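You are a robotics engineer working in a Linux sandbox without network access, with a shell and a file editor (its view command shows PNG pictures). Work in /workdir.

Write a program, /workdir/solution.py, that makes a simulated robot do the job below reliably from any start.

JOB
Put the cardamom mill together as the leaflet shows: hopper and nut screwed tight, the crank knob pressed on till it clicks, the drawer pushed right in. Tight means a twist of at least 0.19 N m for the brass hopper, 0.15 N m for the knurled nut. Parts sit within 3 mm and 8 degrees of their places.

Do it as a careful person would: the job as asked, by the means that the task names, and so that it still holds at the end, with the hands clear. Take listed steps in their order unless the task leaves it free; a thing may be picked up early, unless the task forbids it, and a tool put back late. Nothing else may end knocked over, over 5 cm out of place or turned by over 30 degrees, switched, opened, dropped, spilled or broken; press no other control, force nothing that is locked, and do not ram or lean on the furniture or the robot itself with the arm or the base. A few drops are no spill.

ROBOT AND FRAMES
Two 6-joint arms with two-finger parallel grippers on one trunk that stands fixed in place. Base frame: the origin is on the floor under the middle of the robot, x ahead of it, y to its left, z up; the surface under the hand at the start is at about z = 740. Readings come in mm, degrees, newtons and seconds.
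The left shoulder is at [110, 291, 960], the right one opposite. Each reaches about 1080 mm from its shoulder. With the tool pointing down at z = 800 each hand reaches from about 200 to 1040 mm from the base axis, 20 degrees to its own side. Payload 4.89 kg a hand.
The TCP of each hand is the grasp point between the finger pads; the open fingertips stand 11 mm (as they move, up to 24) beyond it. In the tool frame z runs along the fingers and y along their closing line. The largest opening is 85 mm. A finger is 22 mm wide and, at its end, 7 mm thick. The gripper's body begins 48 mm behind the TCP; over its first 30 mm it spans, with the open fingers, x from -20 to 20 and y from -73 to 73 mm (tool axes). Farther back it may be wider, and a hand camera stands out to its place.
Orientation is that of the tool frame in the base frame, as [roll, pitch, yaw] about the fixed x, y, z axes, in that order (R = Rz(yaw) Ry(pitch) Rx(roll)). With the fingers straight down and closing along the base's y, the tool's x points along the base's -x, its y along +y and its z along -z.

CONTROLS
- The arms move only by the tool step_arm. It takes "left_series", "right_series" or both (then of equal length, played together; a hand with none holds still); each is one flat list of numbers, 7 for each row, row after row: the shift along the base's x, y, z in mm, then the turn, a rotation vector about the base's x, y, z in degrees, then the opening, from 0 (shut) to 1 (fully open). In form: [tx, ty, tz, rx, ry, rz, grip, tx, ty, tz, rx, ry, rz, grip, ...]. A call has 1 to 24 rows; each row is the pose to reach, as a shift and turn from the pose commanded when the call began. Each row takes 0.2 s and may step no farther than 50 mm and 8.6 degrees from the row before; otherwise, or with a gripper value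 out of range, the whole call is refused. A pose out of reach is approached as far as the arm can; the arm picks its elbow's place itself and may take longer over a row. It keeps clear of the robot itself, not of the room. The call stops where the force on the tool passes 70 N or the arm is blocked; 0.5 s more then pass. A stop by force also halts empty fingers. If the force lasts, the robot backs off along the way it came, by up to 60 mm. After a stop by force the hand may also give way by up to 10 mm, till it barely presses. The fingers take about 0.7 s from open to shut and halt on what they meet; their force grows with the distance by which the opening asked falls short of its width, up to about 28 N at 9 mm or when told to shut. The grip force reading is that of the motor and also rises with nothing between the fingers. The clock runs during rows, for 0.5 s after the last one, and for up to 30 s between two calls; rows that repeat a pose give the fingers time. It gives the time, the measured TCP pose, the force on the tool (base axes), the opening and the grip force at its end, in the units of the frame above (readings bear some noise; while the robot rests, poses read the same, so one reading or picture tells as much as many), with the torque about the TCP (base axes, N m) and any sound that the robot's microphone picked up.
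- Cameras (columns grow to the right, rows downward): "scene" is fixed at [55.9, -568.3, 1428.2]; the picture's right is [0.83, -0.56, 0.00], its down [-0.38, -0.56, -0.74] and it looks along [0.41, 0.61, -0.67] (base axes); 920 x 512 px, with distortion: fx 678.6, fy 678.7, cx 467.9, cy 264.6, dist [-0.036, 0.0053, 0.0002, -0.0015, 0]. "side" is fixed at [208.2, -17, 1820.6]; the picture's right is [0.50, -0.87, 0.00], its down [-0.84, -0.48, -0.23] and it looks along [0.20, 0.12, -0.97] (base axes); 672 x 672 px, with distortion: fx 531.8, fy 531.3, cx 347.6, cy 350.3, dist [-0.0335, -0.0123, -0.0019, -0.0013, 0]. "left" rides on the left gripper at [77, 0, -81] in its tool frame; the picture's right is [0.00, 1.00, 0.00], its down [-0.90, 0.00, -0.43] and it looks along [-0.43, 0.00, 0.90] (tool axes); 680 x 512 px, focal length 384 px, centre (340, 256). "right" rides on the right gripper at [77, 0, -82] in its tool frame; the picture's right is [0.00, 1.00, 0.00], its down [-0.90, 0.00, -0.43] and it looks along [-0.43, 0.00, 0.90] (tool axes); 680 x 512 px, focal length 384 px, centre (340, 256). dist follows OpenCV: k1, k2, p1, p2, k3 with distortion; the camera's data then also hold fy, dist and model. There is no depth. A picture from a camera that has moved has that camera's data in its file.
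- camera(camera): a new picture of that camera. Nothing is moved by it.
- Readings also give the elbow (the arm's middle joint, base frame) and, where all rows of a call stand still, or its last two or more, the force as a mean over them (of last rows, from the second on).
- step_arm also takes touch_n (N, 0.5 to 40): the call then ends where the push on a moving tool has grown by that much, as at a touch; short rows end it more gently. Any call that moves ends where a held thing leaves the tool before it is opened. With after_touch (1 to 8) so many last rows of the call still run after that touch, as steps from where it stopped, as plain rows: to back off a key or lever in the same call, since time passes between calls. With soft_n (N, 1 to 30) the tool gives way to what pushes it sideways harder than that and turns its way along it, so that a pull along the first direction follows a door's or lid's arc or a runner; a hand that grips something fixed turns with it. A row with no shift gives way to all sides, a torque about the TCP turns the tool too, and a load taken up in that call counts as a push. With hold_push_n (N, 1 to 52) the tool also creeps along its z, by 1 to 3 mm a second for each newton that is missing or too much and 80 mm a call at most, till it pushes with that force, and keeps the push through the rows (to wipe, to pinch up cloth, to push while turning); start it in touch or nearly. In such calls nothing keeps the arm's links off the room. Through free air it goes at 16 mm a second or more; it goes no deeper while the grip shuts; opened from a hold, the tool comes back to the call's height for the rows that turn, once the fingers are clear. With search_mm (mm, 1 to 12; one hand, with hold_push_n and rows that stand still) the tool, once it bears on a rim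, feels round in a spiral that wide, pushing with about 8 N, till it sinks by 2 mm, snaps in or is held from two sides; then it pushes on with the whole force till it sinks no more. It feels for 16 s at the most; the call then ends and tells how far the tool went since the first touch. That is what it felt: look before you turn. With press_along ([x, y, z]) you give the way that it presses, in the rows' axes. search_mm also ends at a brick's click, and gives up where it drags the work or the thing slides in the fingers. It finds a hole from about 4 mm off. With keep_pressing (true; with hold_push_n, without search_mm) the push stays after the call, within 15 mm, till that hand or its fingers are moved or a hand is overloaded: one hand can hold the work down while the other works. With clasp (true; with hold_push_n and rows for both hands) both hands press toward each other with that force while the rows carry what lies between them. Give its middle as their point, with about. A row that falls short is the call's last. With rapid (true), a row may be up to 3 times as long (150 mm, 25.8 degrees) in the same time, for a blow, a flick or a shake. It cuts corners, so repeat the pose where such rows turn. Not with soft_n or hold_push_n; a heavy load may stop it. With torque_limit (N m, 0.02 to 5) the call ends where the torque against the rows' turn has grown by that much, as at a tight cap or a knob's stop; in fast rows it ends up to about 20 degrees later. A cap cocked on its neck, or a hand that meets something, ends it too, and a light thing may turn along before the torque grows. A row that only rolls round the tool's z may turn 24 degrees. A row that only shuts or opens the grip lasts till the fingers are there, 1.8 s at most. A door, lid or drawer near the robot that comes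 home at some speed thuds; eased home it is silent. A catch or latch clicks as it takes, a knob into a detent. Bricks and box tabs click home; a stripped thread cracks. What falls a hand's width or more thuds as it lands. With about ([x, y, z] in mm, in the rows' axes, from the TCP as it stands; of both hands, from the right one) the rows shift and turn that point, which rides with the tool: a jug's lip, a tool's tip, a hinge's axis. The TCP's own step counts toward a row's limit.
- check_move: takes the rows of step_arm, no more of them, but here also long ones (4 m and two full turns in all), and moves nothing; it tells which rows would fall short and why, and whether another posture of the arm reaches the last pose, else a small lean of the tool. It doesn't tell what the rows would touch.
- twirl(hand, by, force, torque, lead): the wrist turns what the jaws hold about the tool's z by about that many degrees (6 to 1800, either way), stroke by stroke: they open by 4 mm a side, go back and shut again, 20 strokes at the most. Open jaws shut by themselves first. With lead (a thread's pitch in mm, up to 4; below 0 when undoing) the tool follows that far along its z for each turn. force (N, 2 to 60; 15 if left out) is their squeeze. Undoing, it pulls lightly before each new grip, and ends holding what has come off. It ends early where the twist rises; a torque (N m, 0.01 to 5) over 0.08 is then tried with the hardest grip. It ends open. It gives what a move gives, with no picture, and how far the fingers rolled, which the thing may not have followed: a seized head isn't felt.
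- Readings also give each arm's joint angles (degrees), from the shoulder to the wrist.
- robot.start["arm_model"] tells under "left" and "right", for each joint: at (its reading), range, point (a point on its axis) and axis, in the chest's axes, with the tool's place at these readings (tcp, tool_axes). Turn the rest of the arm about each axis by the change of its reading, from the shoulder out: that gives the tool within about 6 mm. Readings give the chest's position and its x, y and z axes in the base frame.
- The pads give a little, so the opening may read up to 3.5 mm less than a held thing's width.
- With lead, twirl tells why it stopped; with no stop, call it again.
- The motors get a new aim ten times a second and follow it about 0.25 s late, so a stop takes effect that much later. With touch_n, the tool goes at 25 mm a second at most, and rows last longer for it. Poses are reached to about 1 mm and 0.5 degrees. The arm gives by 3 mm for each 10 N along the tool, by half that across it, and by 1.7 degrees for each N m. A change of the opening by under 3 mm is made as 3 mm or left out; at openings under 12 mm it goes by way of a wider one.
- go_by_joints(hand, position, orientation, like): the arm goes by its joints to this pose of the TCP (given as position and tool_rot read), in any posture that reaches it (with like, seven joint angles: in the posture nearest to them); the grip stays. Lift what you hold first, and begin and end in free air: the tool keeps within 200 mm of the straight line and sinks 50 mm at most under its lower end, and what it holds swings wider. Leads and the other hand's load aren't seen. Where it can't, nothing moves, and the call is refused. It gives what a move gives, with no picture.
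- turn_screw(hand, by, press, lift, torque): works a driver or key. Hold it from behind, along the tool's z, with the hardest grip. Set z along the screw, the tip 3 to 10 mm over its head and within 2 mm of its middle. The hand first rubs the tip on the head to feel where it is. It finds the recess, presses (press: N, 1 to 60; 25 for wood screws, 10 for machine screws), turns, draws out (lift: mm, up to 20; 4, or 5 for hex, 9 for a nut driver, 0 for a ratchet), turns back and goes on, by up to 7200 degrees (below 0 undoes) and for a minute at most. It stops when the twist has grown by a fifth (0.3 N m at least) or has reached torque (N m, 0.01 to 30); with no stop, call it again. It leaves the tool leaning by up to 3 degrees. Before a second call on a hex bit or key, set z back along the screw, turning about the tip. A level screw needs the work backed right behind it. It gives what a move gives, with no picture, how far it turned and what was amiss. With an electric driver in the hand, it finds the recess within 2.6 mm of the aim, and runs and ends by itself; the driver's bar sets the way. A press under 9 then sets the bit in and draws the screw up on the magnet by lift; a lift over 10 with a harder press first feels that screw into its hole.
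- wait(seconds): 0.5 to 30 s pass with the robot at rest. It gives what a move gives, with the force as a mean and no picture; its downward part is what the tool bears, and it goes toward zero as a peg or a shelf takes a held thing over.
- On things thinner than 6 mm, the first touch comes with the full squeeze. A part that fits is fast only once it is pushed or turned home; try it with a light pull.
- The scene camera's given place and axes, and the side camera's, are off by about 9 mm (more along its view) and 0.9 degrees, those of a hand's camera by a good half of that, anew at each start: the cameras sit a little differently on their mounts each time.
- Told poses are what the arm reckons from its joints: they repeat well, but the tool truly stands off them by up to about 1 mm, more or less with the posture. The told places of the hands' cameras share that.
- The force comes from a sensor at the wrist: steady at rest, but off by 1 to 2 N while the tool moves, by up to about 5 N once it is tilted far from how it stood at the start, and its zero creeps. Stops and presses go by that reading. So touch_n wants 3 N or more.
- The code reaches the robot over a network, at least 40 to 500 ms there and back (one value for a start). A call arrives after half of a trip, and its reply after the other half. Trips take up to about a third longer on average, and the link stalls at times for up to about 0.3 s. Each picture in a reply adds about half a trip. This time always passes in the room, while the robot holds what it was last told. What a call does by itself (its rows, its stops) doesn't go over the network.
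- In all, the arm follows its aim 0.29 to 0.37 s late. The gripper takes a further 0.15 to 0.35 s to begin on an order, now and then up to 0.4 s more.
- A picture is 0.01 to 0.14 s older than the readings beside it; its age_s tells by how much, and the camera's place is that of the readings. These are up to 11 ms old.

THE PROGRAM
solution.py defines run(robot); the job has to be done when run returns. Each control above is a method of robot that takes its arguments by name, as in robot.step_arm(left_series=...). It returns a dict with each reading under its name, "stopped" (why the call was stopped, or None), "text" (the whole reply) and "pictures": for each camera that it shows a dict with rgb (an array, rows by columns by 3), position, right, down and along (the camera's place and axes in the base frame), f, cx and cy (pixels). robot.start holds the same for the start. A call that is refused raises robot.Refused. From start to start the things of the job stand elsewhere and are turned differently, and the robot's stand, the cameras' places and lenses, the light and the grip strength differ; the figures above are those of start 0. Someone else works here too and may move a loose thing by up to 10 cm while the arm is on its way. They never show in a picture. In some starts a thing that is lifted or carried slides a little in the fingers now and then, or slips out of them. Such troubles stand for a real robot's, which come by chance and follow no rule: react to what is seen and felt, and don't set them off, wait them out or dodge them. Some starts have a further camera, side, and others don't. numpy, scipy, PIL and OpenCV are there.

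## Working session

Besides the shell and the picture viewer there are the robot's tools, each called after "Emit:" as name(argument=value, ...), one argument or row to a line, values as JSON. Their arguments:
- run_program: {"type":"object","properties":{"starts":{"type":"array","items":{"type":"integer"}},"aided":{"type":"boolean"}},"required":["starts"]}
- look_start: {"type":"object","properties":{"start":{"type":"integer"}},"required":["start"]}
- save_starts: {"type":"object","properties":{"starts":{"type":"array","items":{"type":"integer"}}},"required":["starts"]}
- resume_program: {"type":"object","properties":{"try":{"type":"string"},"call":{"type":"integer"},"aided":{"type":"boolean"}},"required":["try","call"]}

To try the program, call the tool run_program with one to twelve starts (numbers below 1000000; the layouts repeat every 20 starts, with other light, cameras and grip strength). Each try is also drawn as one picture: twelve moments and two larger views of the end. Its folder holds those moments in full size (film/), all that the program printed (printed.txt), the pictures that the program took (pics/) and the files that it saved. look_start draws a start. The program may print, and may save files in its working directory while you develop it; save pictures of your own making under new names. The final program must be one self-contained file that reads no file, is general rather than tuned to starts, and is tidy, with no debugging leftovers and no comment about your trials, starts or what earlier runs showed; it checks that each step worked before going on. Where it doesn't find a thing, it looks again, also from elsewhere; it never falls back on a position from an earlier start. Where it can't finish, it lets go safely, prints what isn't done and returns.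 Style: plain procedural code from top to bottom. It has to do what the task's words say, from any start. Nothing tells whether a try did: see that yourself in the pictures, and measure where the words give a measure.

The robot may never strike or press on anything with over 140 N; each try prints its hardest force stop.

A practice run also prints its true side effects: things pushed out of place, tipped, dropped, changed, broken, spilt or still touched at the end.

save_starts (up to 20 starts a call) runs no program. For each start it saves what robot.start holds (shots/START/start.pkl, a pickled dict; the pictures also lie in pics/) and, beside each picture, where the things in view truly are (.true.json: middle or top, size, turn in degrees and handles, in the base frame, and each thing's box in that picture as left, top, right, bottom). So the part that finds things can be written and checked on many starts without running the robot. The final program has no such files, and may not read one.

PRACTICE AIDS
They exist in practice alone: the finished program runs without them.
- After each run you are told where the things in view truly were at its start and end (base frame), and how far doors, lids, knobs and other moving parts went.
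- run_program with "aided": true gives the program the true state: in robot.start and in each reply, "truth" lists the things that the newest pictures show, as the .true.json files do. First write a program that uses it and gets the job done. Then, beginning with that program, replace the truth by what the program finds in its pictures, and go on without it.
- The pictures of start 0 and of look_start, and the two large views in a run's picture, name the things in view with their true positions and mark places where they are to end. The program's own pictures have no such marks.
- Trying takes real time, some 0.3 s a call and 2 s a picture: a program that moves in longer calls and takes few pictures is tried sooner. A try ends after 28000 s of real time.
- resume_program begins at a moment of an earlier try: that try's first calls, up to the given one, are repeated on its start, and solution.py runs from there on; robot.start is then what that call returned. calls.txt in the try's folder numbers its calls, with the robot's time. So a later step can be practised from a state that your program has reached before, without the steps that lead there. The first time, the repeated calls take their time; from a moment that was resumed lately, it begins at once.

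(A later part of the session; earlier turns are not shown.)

```bash
cd /workdir && cat src/a_geom.py src/b_shape.py src/c_models.py
```

```text
# ---------------------------------------------------------------- geometry

X, Y, Z = np.eye(3)
DOWN = np.diag([-1.0, 1.0, -1.0])


def rot(vector):
    return Rotation.from_rotvec(vector, degrees=True).as_matrix()


def rotvec(R):
    return Rotation.from_matrix(R).as_rotvec(degrees=True)


def norm(v):
    return np.linalg.norm(v, axis=-1)


def unit(v):
    v = np.asarray(v, float)
    return v / np.maximum(norm(v), 1e-9)[..., None]


def frame(p=(0, 0, 0), R=np.eye(3)):
    T = np.eye(4)
    T[:3, :3], T[:3, 3] = R, p
    return T


def shift(x=0.0, y=0.0, z=0.0):
    return frame([x, y, z])


def turn(axis, degrees):
    return frame(R=rot(axis * degrees))


def inv(T):
    return frame(-T[:3, :3].T @ T[:3, 3], T[:3, :3].T)


def apply(T, points):
    return np.asarray(points) @ T[:3, :3].T + T[:3, 3]


def swing(a, b):
    """The shortest rotation vector that takes direction a to direction b."""
    c = np.cross(a, b)
    return unit(c) * np.degrees(np.arctan2(norm(c), a @ b))


def heading(v):
    return float(np.degrees(np.arctan2(v[1], v[0])))


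def wrap(degrees, period=360.0):
    return (degrees + period / 2) % period - period / 2


def tilt(T):
    return float(np.degrees(np.arccos(np.clip(T[2, 2], -1, 1))))
# ---------------------------------------------------------------- shapes

def lathe(profile, place=np.eye(4)):
    """A solid of revolution from a closed, anticlockwise (radius, height) outline."""
    profile = np.array(profile, float)
    low = profile[:, 1].min() - 1
    cells = np.round((profile - [0, low]) * 10).astype(np.int32)
    section = np.zeros((cells[:, 1].max() + 11, cells[:, 0].max() + 11), np.uint8)
    cv2.fillPoly(section, [cells], 1)
    both = np.hstack([section[:, ::-1], section])
    depth = cv2.distanceTransform(both, cv2.DIST_L2, 3) - cv2.distanceTransform(1 - both, cv2.DIST_L2, 3)
    return dict(profile=profile, low=low, depth=depth[:, section.shape[1]:] / 10, place=place, hole=False)


def prism(outline, low, high, hole=False):
    """An upright solid, or a hole, from a convex, anticlockwise (x, y) outline."""
    return dict(outline=np.array(outline, float), low=low, high=high, hole=hole)


def box(x0, x1, y0, y1, z0, z1, hole=False):
    return prism([(x0, y0), (x1, y0), (x1, y1), (x0, y1)], z0, z1, hole)


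def hexagon(flats, low, high, hole=False):
    angles = np.radians(np.arange(30, 390, 60))
    return prism(np.c_[np.cos(angles), np.sin(angles)] * flats / np.sqrt(3), low, high, hole)


def depth_in(solids, points):
    """About how far each point lies inside the solids; below 0 outside."""
    total = np.full(len(points), -9.0)
    for s in solids:
        if "profile" in s:
            p = apply(inv(s["place"]), points)
            rows, columns = s["depth"].shape
            i = np.clip(np.round((p[:, 2] - s["low"]) * 10), 0, rows - 1).astype(int)
            j = np.clip(np.round(np.hypot(p[:, 0], p[:, 1]) * 10), 0, columns - 1).astype(int)
            d = s["depth"][i, j]
        else:
            inward = unit(np.roll(s["outline"], -1, 0) - s["outline"]) @ [[0, 1], [-1, 0]]
            d = (inward @ points[:, :2].T - (inward * s["outline"]).sum(1)[:, None]).min(0)
            d = np.minimum(d, np.minimum(points[:, 2] - s["low"], s["high"] - points[:, 2]))
        total = np.minimum(total, -d) if s["hole"] else np.maximum(total, d)
    return total


def stations(a, b, gap):
    n = max(1, round(norm(b - a) / gap))
    return a + (b - a) * ((np.arange(n) + 0.5) / n)[:, None]


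def shape(solids, gap=1.5, lines=()):
    """Points along the lines and the sharp edges of the solids, and along their round sides for the outline."""
    def straight(a, b):
        points = stations(np.array(a), np.array(b), gap)
        return np.c_[points, np.tile(unit(np.subtract(b, a)), (len(points), 1))]

    edges, sides, rounds, hulls = [straight(a, b) for a, b in lines], [], [np.zeros((0, 12))], []
    for s in solids:
        curves = []
        if "profile" in s:
            outline, R, hull = s["profile"], s["place"][:3, :3], []
            for before, (r, z), after in zip(np.roll(outline, 1, 0), outline, np.roll(outline, -1, 0)):
                came, way = unit((r, z) - before), unit(after - (r, z))
                a = np.linspace(0, 2 * np.pi, max(12, int(6.3 * r / gap)), endpoint=False)
                ring = np.c_[np.cos(a), np.sin(a), 0 * a]
                circle = np.c_[apply(s["place"], ring * r + Z * z), np.cross(Z, ring) @ R.T]
                hull.append(circle[:, :3])
                if r > 0 and came @ way < 0.75:
                    curves.append(circle)
                elif r > 0 and came[0] * way[1] > came[1] * way[0]:
                    rounds.append(np.hstack([circle, *((ring * d[1] - Z * d[0]) @ R.T for d in (came, way))]))
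                if way[1] > 0.3:
                    sides += [[*apply(s["place"], Z * h), *R[:, 2], radius, *way]
                              for radius, h in stations(np.array([r, z]), after, gap)]
        else:
            hull = low, high = [np.c_[s["outline"], np.full(len(s["outline"]), z)] for z in (s["low"], s["high"])]
            curves = [straight(a, b) for a, b in [*zip(low, np.roll(low, 1, 0)), *zip(high, np.roll(high, 1, 0)), *zip(low, high)]]
        if not s["hole"]:
            hulls.append(np.vstack(hull))
        curves = np.vstack(curves)
        u = unit(np.cross(curves[:, 3:], [0.31, 0.52, 0.79]))
        v = np.cross(curves[:, 3:], u)
        filled = sum((depth_in(solids, curves[:, :3] + 0.7 * (np.cos(a) * u + np.sin(a) * v)) > 0).astype(int)
                     for a in np.linspace(0, 2 * np.pi, 24, endpoint=False))
        edges.append(curves[(abs(filled - 12) > 1) & (filled > 2) & (filled < 21)])
    edges, rounds = np.vstack(edges), np.vstack(rounds)
    corners = np.vstack([edges[:, :3], rounds[:, :3], *hulls])
    low, high = corners.min(0), corners.max(0)
    probes = np.random.default_rng(0).uniform(low, high, (1500, 3))
    return dict(solids=solids, points=edges[:, :3], tangents=edges[:, 3:], sides=np.reshape(sides, (-1, 9)), rounds=rounds,
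                hulls=hulls, corners=corners, inside=probes[depth_in(solids, probes) > 0.6][:150],
                middle=(low + high) / 2, reach=norm(high - low) / 2)


def outline_points(model, eye):
    """Edge and outline points, with their tangents, for an eye in the model's own frame."""
    centre, axis, (radius, outward, upward) = model["sides"][:, :3], model["sides"][:, 3:6], model["sides"][:, 6:].T
    along = ((eye - centre) * axis).sum(1)
    across = eye - centre - axis * along[:, None]
    cosine = (radius + outward / upward * along) / np.maximum(norm(across), 1e-6)
    ok = abs(cosine) < 0.95
    sine = np.sqrt(1 - np.minimum(cosine ** 2, 1))
    rounds = model["rounds"]
    rim = ((eye - rounds[:, :3]) * rounds[:, 6:9]).sum(1) * ((eye - rounds[:, :3]) * rounds[:, 9:]).sum(1) < 0
    points, tangents = [model["points"], rounds[rim, :3]], [model["tangents"], rounds[rim, 3:6]]
    for sign in (1, -1):
        out = unit(across) * cosine[:, None] + sign * np.cross(axis, unit(across)) * sine[:, None]
        points.append((centre + out * radius[:, None])[ok])
        tangents.append((out * outward[:, None] + axis * upward[:, None])[ok])
    return np.vstack(points), np.vstack(tangents)


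def hidden(model, pose, points, eye):
    """Which points the model, standing at pose, hides from the eye."""
    points, eye = apply(inv(pose), points), apply(inv(pose), eye)
    way = unit(eye - points)
    nearest = ((model["middle"] - points) * way).sum(1)
    near = norm(points + way * nearest[:, None] - model["middle"]) < model["reach"]
    start = np.maximum(nearest - model["reach"], 0.6)[near]
    steps = start[:, None] + np.linspace(0, 1, 36) ** 1.4 * (nearest[near] + model["reach"] - start)[:, None]
    probes = points[near, None] + way[near, None] * steps[..., None]
    result = np.zeros(len(points), bool)
    result[near] = (depth_in(model["solids"], probes.reshape(-1, 3)) > 0.22).reshape(steps.shape).any(1)
    return result
def tube(inner, outer, low, high, place=np.eye(4)):
    return lathe([(inner, low), (outer, low), (outer, high), (inner, high)], place)


def peg(radius, low, high, place=np.eye(4)):
    return lathe([(0, low), (radius, low), (radius, high - 0.8), (radius - 0.8, high), (0, high)], place)


SHAPES = {
    "cabinet": shape([box(-65, 65, -75, 75, 0, 12), box(-46, 46, -45, 45, 12, 51), box(-50, 50, -50, 50, 51, 76),
                      box(-29, 29, -60, 36, 12, 51, hole=True), tube(20.3, 24.3, 76, 86),
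                      box(-26, 26, -4.5, 4.5, 76, 88, hole=True), dict(tube(0, 4.3, 50, 77), hole=True)], 3),
    "shaft": shape([tube(0, 4, 0, 18), hexagon(10, 18, 103.6), box(-3.5, 3.5, -3.5, 3.5, 103.6, 114.6), peg(2.9, 114.6, 129.5)], 1.2),
    "cone burr": shape([lathe([(0, 0), (13.2, 0), (13.2, 3.7), (9.85, 14.7), (9.85, 26), (0, 26)]), hexagon(10.5, -1, 27, hole=True)], 1),
    "ring burr": shape([tube(14.5, 19.4, 0, 22), box(18, 23.8, -3, 3, 0, 22), box(-23.8, -18, -3, 3, 0, 22)]),
    "hopper": shape([lathe([(24.5, 0), (28.9, 0), (28.9, 20), (28.4, 22), (28.4, 58), (25.4, 58), (25.4, 26.2), (16.5, 26.2), (16.5, 22), (24.5, 22)])], 2),
    "bearing ring": shape([lathe([(21, 0), (24.5, 0), (24.5, 6.2), (28.5, 6.2), (28.5, 14), (21, 14)]), tube(6.25, 10, 0, 14),
                           box(9, 23, -3, 3, 4.5, 14), box(-23, -9, -3, 3, 4.5, 14)], 2),
    "lid": shape([lathe([(6.5, 0), (28.4, 0), (28.4, 10), (7.7, 10), (6.5, 8.8)])], 2),
    "crank": shape([box(-9.9, 9.9, -9.9, 9.9, 0, 11.8), box(9.9, 77.8, -6.7, 6.7, 0.3, 5.7), peg(3.5, 5.7, 23.5, shift(70)),
                    box(-3.7, 3.7, -3.7, 3.7, -1, 13, hole=True)]),
    "washer": shape([tube(3.8, 10.9, 0, 4)], 1),
    "nut": shape([lathe([(3.4, 0), (9, 0), (9, 5), (12.8, 5), (12.8, 15), (4, 15), (3.4, 14.4)])], 1),
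    "knob": shape([lathe([(3.5, 0), (11.2, 0), (11.2, 19), (14, 24.3), (14, 29.7), (12.8, 32), (10, 34), (0, 34), (0, 20), (3.5, 20)])], 1.2),
    "drawer": shape([box(-28, 28, -40, 40, 0, 35), box(-24, 24, -36.2, 36.2, 4, 36, hole=True),
                     lathe([(0, 0), (5, 0), (5, 9.2), (7.8, 9.2), (7.8, 18), (0, 18)], shift(0, -40, 20) @ turn(X, 90))], 2.5),
    "draining board": shape([box(-85, 85, -150, 150, 0, 10), box(-46.5, -38.5, -60, -20, 10, 18), box(20.5, 64.5, -111.5, -103.5, 10, 18),
                             box(20.5, 64.5, -61.5, -53.5, 10, 18), tube(6.5, 13.5, 10, 27, shift(-42.5, 110))], 4),
    "bamboo board": shape([box(-95, 95, -150, 150, 0, 10)], 4),
}
```

```bash
cd /workdir && cat src/d_fit.py src/e_arm.py
```

```text
# ---------------------------------------------------------------- fitting a shape to pictures

def project(view, points):
    p = apply(inv(view["camera"]), points)
    return p[..., :2] / np.maximum(p[..., 2:], 1.0) * view["f"] + view["centre"]


def sample(image, pixels):
    pixels = pixels.astype(np.float32)
    return cv2.remap(image, pixels[..., 0], pixels[..., 1], cv2.INTER_CUBIC, borderMode=cv2.BORDER_REPLICATE)


def in_sight(view, points, others=()):
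    """Which points lie in the picture and are hidden neither by the fingers nor by the other things."""
    height, width = view["fingers"].shape
    u, v = project(view, points).T
    ok = (u > 4) & (u < width - 5) & (v > 4) & (v < height - 5)
    distance = apply(inv(view["camera"]), points)[:, 2]
    ok[ok] = distance[ok] < view["fingers"][v[ok].astype(int), u[ok].astype(int)]
    for model, pose in others:
        ok[ok] = ~hidden(model, pose, points[ok], view["camera"][:3, 3])
    return ok


def visible_edges(model, pose, view, others=()):
    eye = view["camera"][:3, 3]
    points, tangents = outline_points(model, apply(inv(pose), eye))
    world = apply(pose, points)
    ok = abs((unit(eye - world) * (tangents @ pose[:3, :3].T)).sum(1)) < 0.97
    ok[ok] = in_sight(view, world[ok], [(model, pose), *others])
    return points[ok], tangents[ok]


def nearest_edges(view, points, tangents, spread):
    """For each point: the edge's normal in the picture, the way to the best edge along it, and its clarity."""
    pixels = project(view, points)
    along = unit(project(view, points + 0.1 * tangents) - pixels)
    normal = along @ [[0, 1], [-1, 0]]
    steps = np.arange(-np.ceil(2 * spread + 1), np.ceil(2 * spread + 1) + 0.1, 0.5)
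    line = pixels[:, None] + normal[:, None] * steps[:, None]
    strips = [sample(view["image"], line + k * along[:, None]) for k in (-2, -1, 0, 1, 2)]
    mean = sum(strips) / 5
    light = 2 * np.sqrt(np.maximum(mean.mean((1, 2)), 0) + 6)[:, None]
    slope = norm(mean[:, 2:] - mean[:, :-2]) / light
    lengthwise = norm(strips[4] + strips[3] - strips[1] - strips[0])[:, 2:-2] / 6 / light
    left, middle, right = slope[:, :-2], slope[:, 1:-1], slope[:, 2:]
    offset = steps[2:-2] + np.clip(0.25 * (left - right) / np.minimum(left - 2 * middle + right, -1e-9), -0.25, 0.25)
    clarity = middle ** 2 / (middle ** 2 + (2 * lengthwise) ** 2 + view["grain"] ** 2)
    merit = ((middle >= left) & (middle > right)) * clarity * middle ** 0.4 * np.exp(-0.5 * (offset / spread) ** 2)
    best = np.arange(len(points)), merit.argmax(1)
    return normal, offset[best], clarity[best] * (merit[best] > 0)


def fit(model, pose, views, slack=(5, 5, 5, 10, 10, 10), spreads=(4, 3, 2, 1.5, 1, 1, 0.8, 0.8), others=(), prior=None, pivot=None):
    """Moves the model until its edges lie on those in the views. Slack is how far (mm, degrees) it may
    be from the prior pose. Gives the pose and the share of its visible edges that the views confirm."""
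    prior = pose if prior is None else prior
    pivot = model["middle"] if pivot is None else pivot
    stiffness = 1 / np.array(slack, float) ** 2
    score, edges = 0.0, []
    for k, spread in enumerate(spreads):
        if k % 4 == 0:
            edges = [(view, *visible_edges(model, pose, view, others)) for view in views]
            edges = [e for e in edges if len(e[1]) > 5]
        if not edges:
            return pose, 0.0
        middle = apply(pose, pivot)
        rows, misses, clarities = [], [], []
        for view, points, tangents in edges:
            world = apply(pose, points)
            normal, offset, clarity = nearest_edges(view, world, tangents @ pose[:3, :3].T, spread)
            p = apply(inv(view["camera"]), world)
            pull = np.c_[normal, -(normal * p[:, :2]).sum(1) / p[:, 2]] * (view["f"] / p[:, 2:])
            pull = pull @ view["camera"][:3, :3].T
            rows.append(np.c_[pull, np.radians(np.cross(world - middle, pull))])
            misses.append(offset)
            clarities.append(clarity)
        J, miss, clarity = np.vstack(rows), np.concatenate(misses), np.concatenate(clarities)
        drift = np.r_[middle - apply(prior, pivot), rotvec(pose[:3, :3] @ prior[:3, :3].T)]
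        step = np.zeros(6)
        for _ in range(3):
            weight = clarity / (1 + ((miss - J @ step) / spread) ** 2) ** 2 / (spread ** 2 + 1)
            step = np.linalg.solve(J.T @ (J * weight[:, None]) + np.diag(stiffness + 1e-3),
                                   J.T @ (weight * miss) - stiffness * drift)
        pose = frame(middle + step[:3], rot(step[3:])) @ frame(-middle) @ pose
        score = float(np.mean(clarity * np.exp(-0.5 * ((miss - J @ step) / 0.7) ** 2)))
    return pose, score


def best_fit(model, poses, views, **options):
    return max((fit(model, pose, views, **options) for pose in poses), key=lambda result: result[1])


def finger_reach(opening):
    """How far the fingertips stand beyond the TCP at this opening."""
    return float(np.interp(opening, [0, 20, 40, 60, 72, 85], [24, 23.6, 22, 18.6, 15.6, 11]))


def finger_depths(mount, f, centre, size, opening):
    """For each pixel of a hand's camera, the depth beyond which the fingers hide things."""
    depths = np.full(size, 1e4, np.float32)
    view = dict(camera=mount, f=f, centre=centre)
    tip, gap = finger_reach(opening), opening / 2
    for sign in (1, -1):
        for y0, y1, z0, z1, half in ((-0.5, 9, tip - 39, tip + 0.7, 11.7), (6, 15, tip - 39, tip - 6, 9),
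                                     (2, 34, tip - 62, tip - 34, 15)):
            corners = [(x, sign * (gap + y), z) for x in (-half, half) for y in (y0, y1) for z in (z0, z1)]
            cv2.fillConvexPoly(depths, cv2.convexHull(np.round(project(view, corners)).astype(np.int32)), 0.0)
    return depths


def make_view(picture, hand, tool_pose, opening):
    image = cv2.GaussianBlur(picture["rgb"].astype(np.float32), (0, 0), 0.6)
    centre, mount = np.array([picture["cx"], picture["cy"]]) - 0.5, state["mount"][hand]
    return dict(picture=picture, image=image, f=picture["f"], centre=centre, tool=tool_pose, camera=tool_pose @ mount,
                grain=2.5 * float(np.median(norm(np.diff(np.sqrt(image[::3] + 6), axis=1)))), grey=state["grey"].get(hand),
                fingers=finger_depths(mount, picture["f"], centre, image.shape[:2], opening))
# ---------------------------------------------------------------- the arms

HANDS = ("right", "left")
SIDE = {"left": 1, "right": -1}
state = dict(now={}, aim={}, grip={}, mount={}, grey={}, held={})


class Trouble(Exception):
    """A step did not work out."""


def call(control, **arguments):
    reply = getattr(state["robot"], control)(**arguments)
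    state["now"].update(reply)
    return reply


def tool(hand):
    now = state["now"]
    return frame(now[hand + "_position"], Rotation.from_euler("xyz", now[hand + "_tool_rot"], degrees=True).as_matrix())


def opening(hand):
    return float(state["now"][hand + "_opening"])


def force(hand):
    return np.array(state["now"][hand + "_contact_force"], float)


def pointing(p, yaw=0.0, lean=0.0):
    """A tool pose with the fingers down; a lean above 0 takes the camera up and over the TCP."""
    return frame(p, rot(Z * yaw) @ rot(Y * lean) @ DOWN)


def wrist(hand, place, axis):
    """For a TCP and the tool's z: the wrist's middle, the way the arm points, and the second wrist joint's axis."""
    middle = place - 242 * axis
    way = (middle - [60, 420 * SIDE[hand], 0]) * [1, 1, 0]
    ahead = rot(Z * SIDE[hand] * np.degrees(np.arcsin(min(1, 134 / norm(way))))) @ unit(way)
    return middle, ahead, unit(np.cross(axis, np.cross(Z, ahead)))


def to_numbers(hand, pose):
    """A tool pose as place, swing from the vertical and roll of the last joint: straight lines in these stay in range."""
    across = wrist(hand, pose[:3, 3], pose[:3, 2])[2]
    return np.r_[pose[:3, 3], swing(-Z, pose[:3, 2])[:2], heading(-across @ pose[:3, :3])]


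def to_pose(hand, numbers):
    axis = rot([numbers[3], numbers[4], 0]) @ -Z
    across = wrist(hand, numbers[:3], axis)[2]
    return frame(numbers[:3], np.c_[-across, np.cross(across, axis), axis] @ rot(Z * -numbers[5]))


def path(hand, start, goals, step=46.0, degrees=7.5):
    poses, a = [], to_numbers(hand, start)
    for goal in goals:
        b = to_numbers(hand, goal)
        fine = [to_pose(hand, a + (b - a) * k / 8) for k in range(9)]
        turned = max(norm(rotvec(p[:3, :3] @ q[:3, :3].T)) for p, q in zip(fine, fine[1:])) * 8
        n = int(max(1, np.ceil(norm((b - a)[:3]) / step), np.ceil(turned / degrees)))
        poses += [to_pose(hand, a + (b - a) * k / n) for k in range(1, n + 1)]
        a = b
    return poses


def series(hand, poses):
    aim = state["aim"][hand]
    rows = [[*(p[:3, 3] - aim[:3, 3]), *rotvec(p[:3, :3] @ aim[:3, :3].T), state["grip"][hand] / 85] for p in poses]
    return {hand + "_series": [float(number) for row in rows for number in row]}


def play(hand, poses, **options):
    """Runs through the poses; gives the last reply. The commanded pose is kept track of in state["aim"]."""
    for first in range(0, len(poses), 20):
        part = poses[first:first + 20]
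        reply = call("step_arm", **series(hand, part), **options)
        state["aim"][hand] = part[-1].copy()
        if reply["stopped"] or "out of reach" in reply["text"] or options.get("hold_push_n") or options.get("soft_n"):
            state["aim"][hand] = tool(hand)
            break
    return reply


def move(hand, *goals, step=46.0, degrees=7.5, settle=2, **options):
    poses = path(hand, state["aim"][hand], goals, step, degrees)
    reply = play(hand, poses + poses[-1:] * settle, **options)
    if settle and norm(force(hand)) < 4:
        lag = tool(hand)[:3, 3] - state["aim"][hand][:3, 3]
        state["aim"][hand][:3, 3] += lag * (1.0 if norm(lag) > 1.5 else 0.3)
    return reply


def set_grip(hand, width):
    state["grip"][hand] = float(np.clip(width, 0, 85))
    play(hand, [state["aim"][hand]])
    return opening(hand)


def look(hand):
    picture = state["robot"].camera(camera=hand)["pictures"][hand]
    view = make_view(picture, hand, tool(hand), opening(hand))
    return dev_saw(hand, picture, view)  # DEV
    return view
```

```bash
cd /workdir && cat src/f_cal.py src/g_find.py
```

```text
# ---------------------------------------------------------------- how the hand cameras truly sit

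NOMINAL_MOUNT = frame([76.8, 0, -81.25], rot(Y * -25.5) @ rot(Z * 90))
OPEN_FINGERS = shape([], 0.7, [line for s in (1, -1) for line in (
    [(-10.6, 42.6 * s, -22), (-10.6, 42.6 * s, 6)], [(-5.5, 42.6 * s, 10.85), (7.5, 42.6 * s, 10.85)],
    [(11.55, 43.87 * s, -24), (11.55, 43.87 * s, 6)], [(11.55, 48.96 * s, -24), (11.55, 48.96 * s, 6)],
    [(11.55, 44.5 * s, -26.77), (11.55, 48.5 * s, -26.77)])])


def features(view):
    grey = cv2.createCLAHE(2.0, (4, 4)).apply(cv2.cvtColor(view["picture"]["rgb"], cv2.COLOR_RGB2GRAY))
    finder = cv2.SIFT_create(1200, contrastThreshold=0.02, enable_precise_upscale=True)
    spots, looks = finder.detectAndCompute(grey, (view["fingers"] > 0).astype(np.uint8))
    pixels = np.array([spot.pt for spot in spots])
    return unit(np.c_[(pixels - view["centre"]) / view["f"], np.ones(len(pixels))]), np.sqrt(looks / looks.sum(1, keepdims=True))


def matched_rays(views):
    found, matches = [features(view) for view in views], []
    for i, (rays_a, looks_a) in enumerate(found):
        for j, (rays_b, looks_b) in enumerate(found[:i]):
            alike = looks_a @ looks_b.T
            mate, best, index = alike.argmax(1), alike.max(1), np.arange(len(alike))
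            mutual = alike.argmax(0)[mate] == index
            alike[index, mate] = 0
            ok = mutual & (1 - best < 0.7 * (1 - alike.max(1)))
            matches.append(np.c_[np.tile([i, j], (ok.sum(), 1)), rays_a[ok], rays_b[mate[ok]]])
    return np.vstack(matches)


def cross_rays(cameras, matches):
    """By how many pixels each pair of rays misses, and the point where they come closest."""
    first, second = cameras[matches[:, 0].astype(int)], cameras[matches[:, 1].astype(int)]
    a = np.einsum("nij,nj->ni", first[:, :3, :3], matches[:, 2:5])
    b = np.einsum("nij,nj->ni", second[:, :3, :3], matches[:, 5:])
    between, normal = second[:, :3, 3] - first[:, :3, 3], np.cross(a, b)
    size = norm(normal) + 1e-6
    far_a, far_b = ((np.cross(between, ray) * normal).sum(1) / size ** 2 for ray in (b, a))
    return 384 * (between * normal).sum(1) / size / np.hypot(far_a, far_b), first[:, :3, 3] + a * far_a[:, None], size


def adjust_mount(views, matches, mount, slack):
    """The camera's place on the hand that makes the rays of all views meet, and the points where they do."""
    def nudge(x):
        return frame(x[:3], rot(x[3:6]))

    def cameras(x):
        return np.array([view["tool"] @ nudge(x[6 * k + 6:]) for k, view in enumerate(views)]) @ nudge(x) @ mount

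    x = np.zeros(6 + 6 * len(views))
    stiffness = 1 / np.r_[[slack] * 3, [0.5] * 3, ([0.2] * 3 + [0.04] * 3) * len(views)] ** 2
    miss, points, _ = cross_rays(cameras(x), matches)
    matches = matches[(abs(miss) < 30) & (points[:, 2] > 650) & (points[:, 2] < 1040)]
    for spread in (10, 5, 2.5, 1.2, 0.6, 0.5, 0.4):
        miss = cross_rays(cameras(x), matches)[0]
        J = np.array([cross_rays(cameras(x + 1e-4 * d), matches)[0] - miss for d in np.eye(len(x))]).T / 1e-4
        weight = 1 / (1 + (miss / spread) ** 2) ** 2 / (3 * spread ** 2)
        x -= np.linalg.solve(J.T @ (J * weight[:, None]) + np.diag(stiffness), J.T @ (weight * miss) + stiffness * x)
    miss, points, angle = cross_rays(cameras(x), matches)
    return nudge(x) @ mount, points[(abs(miss) < 0.8) & (angle > 0.15)]


def calibrate(hand, views):
    """Finds the camera's place from the room and from the open fingers, and the table's grey. Gives points of the room."""
    matches = matched_rays(views)
    mount, points = adjust_mount(views, matches, NOMINAL_MOUNT, 8)
    steady = dict(views[0], image=np.mean([view["image"] for view in views], 0), camera=mount, fingers=views[0]["fingers"] + 1e4)
    pose, score = best_fit(OPEN_FINGERS, [shift(x, 0, z) for x in (-2, 0, 2) for z in (-2, 0, 2)], [steady],
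                           slack=(3, 3, 3, 0.12, 0.12, 0.12), prior=np.eye(4), pivot=mount[:3, 3])
    if score > 0.7:
        mount, points = adjust_mount(views, matches, inv(pose) @ mount, 0.1)
    log('cal', hand, len(points), mount[:3, 3], 'fingers', pose[:3, 3], '%.2f' % score)  # DEV
    state["mount"][hand] = mount
    state["grey"][hand] = np.median([view["image"][:300:4, ::4] for view in views], axis=(0, 1, 2))
    for view in views:
        view.update(make_view(view["picture"], hand, view["tool"], 85))
    return points
# ---------------------------------------------------------------- finding things

TABLE = 740.0
CELL = 2.0
CORNER, SIZE = np.array([100.0, -750.0]), (750, 500)
FURNITURE = ("draining board", "bamboo board", "cabinet")
ROUND = ("cone burr", "ring burr", "hopper", "bearing ring", "lid", "washer", "nut", "knob")
SPIN = {"shaft": 180, "cone burr": 60, "ring burr": 180, "bearing ring": 180}
# For each thing: its colour (see colour), and the angles about its y at which it can come to rest.
LOOKS = {
    "draining board": ((0.17, -0.28, 0.15), [0]),
    "bamboo board": ((0.16, -0.27, 0.06), [0]),
    "cabinet": ((0.35, -0.19, -0.54), [0]),
    "drawer": ((0.29, -0.35, -0.60), [0, 11, -11, 180]),
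    "hopper": ((0.35, -1.05, -0.66), [0, 11, 21, 90, 180]),
    "bearing ring": ((0.00, 0.06, -0.80), [0, 11, 21, 164, 180]),
    "lid": ((0.22, -0.27, -0.09), [0, 11, 21]),
    "ring burr": ((0.03, 0.01, 0.00), [0, 11, 21, 90]),
    "crank": ((0.87, 0.02, -0.78), [0, 10, -10, 170]),
    "knob": ((0.42, -0.29, -0.64), [0, 20, 68, 83, 100, 114, 180]),
    "nut": ((0.25, -0.99, -0.21), [0, 24, 90, 180]),
    "cone burr": ((0.04, -0.05, -0.85), [0, 26, 99, 180]),
    "washer": ((0.00, 0.06, 0.26), [0, 24]),
    "shaft": ((0.10, -0.15, -0.20), [90]),
}
places = {}


def cells(points):
    """Column and row of the points in a map of the table."""
    return np.clip(np.round((points[..., :2] - CORNER) / CELL), 0, np.array(SIZE[::-1]) - 1).astype(np.int32)


def height_map(*without):
    heights = np.full(SIZE, TABLE, np.float32)
    hulls = [apply(pose, hull) for name, pose in places.items() if name not in without for hull in SHAPES[name]["hulls"]]
    for hull in sorted(hulls, key=lambda hull: hull[:, 2].max()):
        cv2.fillConvexPoly(heights, cv2.convexHull(cells(hull)), float(hull[:, 2].max()))
    return heights


def above(heights, points):
    """How far the points lie above the map."""
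    index = cells(points)
    return points[..., 2] - heights[index[..., 1], index[..., 0]]


def edge_layers(views):
    """A function that gives, for a height, how clearly all views show an edge of each of 8 directions at each cell."""
    level, fields = TABLE + 25, []
    grid = np.dstack([*np.meshgrid(*(CORNER[k] + np.arange(SIZE[1 - k] * 2) * CELL / 2 for k in (0, 1))), np.full((SIZE[0] * 2, SIZE[1] * 2), level)])
    for view in views:
        eye, pixels = view["camera"][:3, 3], project(view, grid).astype(np.float32)
        free = cv2.erode((view["fingers"] > 0).astype(np.uint8), np.ones((9, 9)), borderValue=0)
        seen = cv2.remap(free, pixels, None, cv2.INTER_NEAREST) * np.clip(1.2 - norm(grid[..., :2] - eye[:2]) / (eye[2] - level), 0, 0.6)
        flat = np.sqrt(cv2.remap(view["image"], pixels, None, cv2.INTER_LINEAR) + 6)
        gx, gy = cv2.Sobel(flat, -1, 1, 0) / 8, cv2.Sobel(flat, -1, 0, 1) / 8
        tensor = cv2.GaussianBlur(np.dstack([(gx * gx - gy * gy).sum(2), 2 * (gx * gy).sum(2), (gx * gx + gy * gy).sum(2)]), (0, 0), 0.9)
        field = np.dstack([tensor[..., :2] / (tensor[..., 2:] + 0.04) * seen[..., None], seen]).astype(np.float32)
        fields.append((eye, field[::2, ::2].copy()))
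    angles = np.arange(8) * np.pi / 4

    @functools.cache
    def layer(height):
        total = 0
        for eye, field in fields:
            scale = (eye[2] - height) / (eye[2] - level)
            warp = np.c_[np.eye(2) * scale, (eye[:2] - CORNER) / CELL * (1 - scale)]
            total = total + cv2.warpAffine(field, warp, SIZE[::-1])
        mean = total[..., :2] / (total[..., 2:] + 0.3) * 100
        return np.ascontiguousarray((mean @ [np.cos(angles), np.sin(angles)]).transpose(2, 0, 1), np.int8)
    return layer


def candidates(name, rest, layer, feet, count):
    """The poses at which the edges of a thing, resting so and seen from above, match best."""
    model, R = SHAPES[name], rot(Y * rest)
    base = frame(R=R) @ frame(-model["middle"])
    base[2, 3] -= apply(base, model["corners"])[:, 2].min()
    points, tangents = outline_points(model, apply(inv(base), Z * 5000))
    points, tangents = apply(base, points), tangents @ R.T
    top = ~hidden(model, base, points, Z * 5000) & (abs(tangents[:, 2]) < 0.8)
    chosen = np.random.default_rng(0).permutation(np.flatnonzero(top))[:70]
    points, normals = points[chosen], np.arctan2(tangents[chosen, 1], tangents[chosen, 0]) + np.pi / 2
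    swept = min(model["reach"], 100) * (abs(np.sin(np.radians(rest))) if name in ROUND else 1)
    rim = int(norm(points[:, :2]).max() / CELL) + 1 if name not in FURNITURE else 90
    rows, columns = SIZE[0] - 2 * rim, SIZE[1] - 2 * rim
    best, which, poses = np.full((rows, columns), -9999, np.int16), np.zeros((rows, columns), np.int16), []
    for yaw in np.linspace(0, 360, int(swept * 1.7) + 1, endpoint=False):
        offsets = np.round(points @ rot(Z * yaw)[:2].T / CELL).astype(int) + rim
        directions = np.round((normals + np.radians(yaw)) * 8 / np.pi).astype(int) % 8
        for foot in feet:
            total = np.zeros((rows, columns), np.int16)
            for (i, j), direction, height in zip(offsets, directions, np.round((points[:, 2] + foot) / 3) * 3):
                total += layer(height)[direction, j:j + rows, i:i + columns]
            which[total > best] = len(poses)
            np.maximum(best, total, out=best)
            poses.append(shift(0, 0, foot) @ turn(Z, yaw) @ base)
    found = []
    for _ in range(count):
        j, i = np.unravel_index(best.argmax(), best.shape)
        found.append(shift(*(CORNER + CELL * np.array([i + rim, j + rim]))) @ poses[which[j, i]])
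        best[max(0, j - 4):j + 5, max(0, i - 4):i + 5] = -9999
    return found


def seeing(views, pose, model, most=6):
    """The views that show the thing best."""
    points = apply(pose, model["inside"][:20])
    worth = [in_sight(view, points).mean() / norm(view["camera"][:3, 3] - points[0]) for view in views]
    return [views[k] for k in np.argsort(worth)[::-1][:most] if worth[k] > 0]


def colour(name, pose, views):
    """The thing's redness, blueness and brightness, as logarithms of its ratio to the table's grey."""
    points, shades = apply(pose, SHAPES[name]["inside"]), []
    for view in views:
        shown = points[in_sight(view, points)]
        if len(shown) > 20:
            r, g, b = np.log(np.maximum(sample(view["image"], project(view, shown)[None])[0], 0) + 4).T - np.log(view["grey"] + 4)[:, None]
            shades.append(np.median([r - g, b - g, g], axis=1))
    return np.median(shades, axis=0) if shades else np.full(3, 9.0)


def neighbours(name, pose):
    """The other things that are near enough to hide some of this one."""
    return [(SHAPES[other], at) for other, at in places.items()
            if other != name and other in LOOKS and "board" not in other and norm((at - pose)[:2, 3]) < 100]


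def fit_spin(name, pose, views, **options):
    """Fits a thing that is nearly round at all its turns."""
    turns = [pose @ turn(Z, angle) for angle in range(0, SPIN.get(name, 1), 12)]
    pose = best_fit(SHAPES[name], turns, views[:3], spreads=(2, 1.5, 1), **options)[0]
    return fit(SHAPES[name], pose, views, spreads=(1.5, 1, 0.8, 0.8), **options)


def search(name, views, layer, feet):
    """Looks for the thing all over the table, and notes its place if it is found."""
    model, (shade, rests), heights, found = SHAPES[name], LOOKS[name], height_map(name), []
    slack = (5, 5, 1, 0.1, 0.1, 5) if name in FURNITURE else (4, 4, 3, 10, 10, 10)
    for pose in (pose for rest in rests for pose in candidates(name, rest, layer, feet, 6)):
        near = seeing(views, pose, model)
        unlike = norm((colour(name, pose, near) - shade) / [0.12, 0.2, 0.35])
        free = np.mean(above(heights, apply(pose, model["inside"])) > -2)
        if unlike < 3.5 and free > 0.6:
            pose, score = fit(model, pose, near, slack)
            edges = np.mean([len(visible_edges(model, pose, view)[0]) for view in near]) / len(model["corners"])
            afloat = max(0, above(heights, apply(pose, model["corners"])).min() - 4)
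            found.append(((score - 0.2) * edges ** 0.35 * np.exp(-(unlike / 4) ** 2 - afloat / 10), pose, near))
    if found:
        _, pose, near = max(found, key=lambda entry: entry[0])
        pose, score = fit_spin(name, pose, near, slack=slack)
        log('search', name, ps(pose), '%.2f' % score, np.sort([f[0] for f in found])[::-1][:5])  # DEV
        if score > 0.38:
            places[name] = pose


def find_leaflet(points):
    """Takes the sloping plane that holds most of the high points for the leaflet, and notes the room it may fill."""
    points = points[points[:, 2] > TABLE + 25]
    if len(points) < 10:
        return
    a, b, c = points[np.random.default_rng(0).integers(len(points), size=(3, 2000))]
    normals = unit(np.cross(b - a, c - a))
    on = (abs(normals @ points.T - (normals * a).sum(1)[:, None]) < 4) & (abs(abs(normals[:, 2:]) - 0.45) < 0.15)
    points = points[on[on.sum(1).argmax()]]
    if len(points) < 10:
        return
    middle = points.mean(0)
    normal = np.linalg.svd(points - middle, full_matrices=False)[2][2]
    back = -unit(normal * [1, 1, 0]) * np.sign(normal[2])
    slope, along = abs(normal[2]) / norm(normal[:2]), np.cross(back, Z)
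    left, right = np.sort((points - middle) @ along)[[1, -2]]
    places["leaflet"] = frame(middle - (back * slope + Z) * (middle[2] - TABLE), np.c_[along, back, Z])
    ends = min(left, right - 425), max(right, left + 425)
    SHAPES["leaflet"] = dict(hulls=[np.array([(x, y, z + 10) for x in ends for y in (z * slope - 3, 200)]) for z in range(0, 270, 10)])
    log('leaflet', len(points), ps(places["leaflet"]), slope, ends)  # DEV
```

```bash
cd /workdir && cat build.py devhooks.py dev.py y1.py t5.py tru.py
```

```text
import sys,glob
head='import functools\n\nimport cv2\nimport numpy as np\nfrom scipy.spatial.transform import Rotation\n\n'
upto=sys.argv[2] if len(sys.argv)>2 else 'z'
s=head+'\n\n'.join(open(f).read() for f in sorted(glob.glob('src/*.py')) if f[4]<=upto)+'\n\n'+open('devhooks.py').read()+'\n'+''.join(open(f).read() for f in sys.argv[1].split(',') if f)
open('solution.py','w').write(s)
import pickle, time
np.set_printoptions(precision=2,suppress=True,linewidth=200)
DEVN=[0]
def dev_saw(hand,picture,view):
    DEVN[0]+=1;view['n']=DEVN[0]
    d=dict(f=picture['f'],cx=picture['cx'],cy=picture['cy'],jpg=cv2.imencode('.png',picture['rgb'])[1],tool=view['tool'],hand=hand,opening=opening(hand),mount=state['mount'][hand],held=dict(state['held']),clock=state['now']['clock'],tag=state.get('tag'))
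    pickle.dump(d,open(f'v{DEVN[0]:03d}_{hand}_{state.get("tag")}.pkl','wb'))
    return view
def log(*a): print('[%.0f]'%state['now']['clock'],*a,flush=True)
def ps(T): return f"{T[:3,3]} yaw {heading(T[:3,0]):.1f} tilt {T[:2,2]*57.3}"
def tell(hand,what=''):
    n=state['now'];t=n['text']
    extra=[l for l in t.split('\n') if not l.startswith(('clock','left_','right_','chest','right joints','left joints'))]
    log(what,tool(hand)[:3,3],'F',force(hand),'T',n[hand+'_torque'],'open',opening(hand),'gf',n[hand+'_grip_force'],n['stopped'],extra)
def tru(*names):
    r=state['robot'].camera(camera='side')
    log('TRUTH',[(t['name'],t['centre'],t['yaw'],t['tilt']) for t in r.get('truth',[]) if any(n in t['name'] for n in names)])
    return {t['name']:t for t in r.get('truth',[])}
import glob,pickle,os,time,json,functools
import numpy as np, cv2
from scipy.spatial.transform import Rotation
from scipy.ndimage import maximum_filter1d
from geo import tile
from tru import truth
np.set_printoptions(precision=2,suppress=True,linewidth=200)
for f in sorted(glob.glob('/workdir/src/*.py')): exec(compile(open(f).read(),f,'exec'))
NAMES={'cabinet':'mill cabinet','shaft':'mill shaft','cone burr':'cone burr','ring burr':'ring burr','hopper':'brass hopper','bearing ring':'bearing ring','lid':'hopper lid','crank':'crank arm','washer':'thick washer','nut':'knurled nut','knob':'crank knob','drawer':'mill drawer','draining board':'draining board','bamboo board':'bamboo board'}
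QUIET=[0]
def log(*a):
    if not QUIET[0]: print(*a)
def ps(T): return f"{T[:3,3]} yaw {heading(T[:3,0]):.1f} tilt {T[:2,2]*57.3}"
def views(d,pat='*',nums=None):
    out=[]
    for f in sorted(glob.glob(f'{d}/v*{pat}*.pkl')):
        n=int(os.path.basename(f)[1:4])
        if nums is not None and n not in nums: continue
        v=pickle.load(open(f,'rb'));v['rgb']=cv2.imdecode(v['jpg'],1);state['mount'][v['hand']]=v['mount'];state['grey'][v['hand']]=v.get('grey')
        out.append(dict(make_view(v,v['hand'],v['tool'],v['opening']),rgb=v['rgb'],n=n,hand=v['hand'],tag=v['tag'],held=v['held'],opening=v['opening'],clock=v['clock'],places=v.get('places')))
    return out
def overlay(v,items,c=None,half=None,n=440,dots=True):
    m,T=items[0]
    if c is None: c=apply(T,m['middle'])
    if half is None: half=m['reach']*1.05
    C=v['camera'];a=unit(c-C[:3,3]);r=unit(np.cross(C[:3,1],a))*-1;d=np.cross(a,r)
    g=np.linspace(-half,half,n);P=c+g[None,:,None]*r+g[:,None,None]*d
    uv=project(v,P).astype(np.float32)
    im=cv2.remap(v['rgb'],uv[...,0],uv[...,1],cv2.INTER_CUBIC)
    im=(255*(im/255.)**0.75).astype(np.uint8)
    if dots:
      for k,(m,T) in enumerate(items):
        p,t=visible_edges(m,T,v,[x for j,x in enumerate(items) if j!=k]);w=apply(T,p)-C[:3,3]
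        w=w*(norm(c-C[:3,3])/(w@a))[:,None]
        for x,y in zip((w@r+half)/(2*half)*(n-1),(w@d+half)/(2*half)*(n-1)):
            cv2.circle(im,(int(round(x*8)),int(round(y*8))),8,[(0,255,0),(255,0,255),(0,255,255),(255,255,0)][k%4],-1,cv2.LINE_AA,3)
    return im
SURVEY=[(450,240,0,25),(680,240,0,25),(750,130,0,0),(500,40,-20,0),(520,140,90,0),(560,380,-90,0)]
def run(robot):
    state['robot']=robot;state['now'].update(robot.start)
    for h in HANDS: state['aim'][h]=tool(h);state['grip'][h]=85.;state['mount'][h]=NOMINAL_MOUNT
    state['tag']='survey'
    move(h,pointing([420,480,1050]))
    for h in HANDS:
        s=SIDE[h];V=[]
        for x,y,yaw,lean in SURVEY:
            g=pointing([x,y*s,1045],yaw*s,lean);r=move(h,g);V.append(look(h))
        move(h,pointing([420,480*s,1050]))
from dev import *
import sys
QUIET[0]=1
for i in map(int,sys.argv[1:]):
    t0=time.time();places.clear();V=views(glob.glob(f'runs/02?_start{100+i}')[0]);T=truth(i)
    P=np.vstack([calibrate(h,[v for v in V if v['hand']==h]) for h in HANDS]);find_leaflet(P);layer=edge_layers(V);out=f'{i}:'
    for n in LOOKS:
        if n!='shaft': search(n,V,layer,(740,) if n in FURNITURE else (740,750,758))
        if n=='shaft': continue
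        if n not in places: out+=f' NO {n}';continue
        t=T.get(NAMES[n])
        if t:
            d=apply(places[n],SHAPES[n]['middle'])-t['centre'];e=abs(tilt(places[n])-t['tilt']);y=wrap(heading(places[n][:3,0])-t['yaw'],{'drawer':360,'crank':360}.get(n,180))
            if norm(d)>2.5 or e>5 or (abs(y)>5 and n in('drawer','crank','ring burr',*FURNITURE)): out+=f' [{n} {d.round(1)} t{e:.0f} y{y:.0f}]'
    C=frame(places['cabinet'][:3,3],places['cabinet'][:3,:3]);C=C if abs(wrap(heading(C[:3,0])-T['mill cabinet']['yaw']))<90 else C@turn(Z,180)
    W=seeing(V,C,SHAPES['cabinet'],12);s=[fit(SHAPES['cabinet'],C@turn(Z,a),W,(2,2,1,.1,.1,2),(1.5,1,.8,.8))[1] for a in(0,180)]
    L=places.get('leaflet');t=T.get('leaflet')
    out+=f' front {s[0]-s[1]:.3f} leaf '+('NONE' if L is None else f"{apply(inv(L),t['centre']).round(0) if t else ''} {wrap(heading(L[:3,0])-t['yaw'],180) if t else 0:.0f} {SHAPES['leaflet']['hulls'][-1][[0,2],:2].ravel().round(0)}")
    print(out,'%.0fs'%(time.time()-t0),flush=True);places['cabinet']=C
    pickle.dump((dict(places),SHAPES.get('leaflet'),state['mount'],state['grey']),open(f'places{i}.pkl','wb'))
import json,glob
def truth(i):
    d={}
    for f in sorted(glob.glob(f'/workdir/shots/{i}/pics/*.true.json')):
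        for t in json.load(open(f))['things']: d[t['name']]=t
    return d
if __name__=='__main__':
    T=[truth(i) for i in range(20)]
    names=[]
    for t in T:
        for n in t:
            if n not in names: names.append(n)
    for n in names:
        print(n)
        print('  '+' | '.join(f"{i}:"+(' '.join(str(int(x)) for x in t[n]['centre'])+f" y{int(t[n]['yaw'])}"+(f" t{t[n]['tilt']}" if t[n]['tilt'] else '')+f" f{int(t[n]['foot_top_z'][0])}" if n in t else '-') for i,t in enumerate(T)))
        print('  sizes',set(tuple(t[n]['size']) for t in T if n in t))
```

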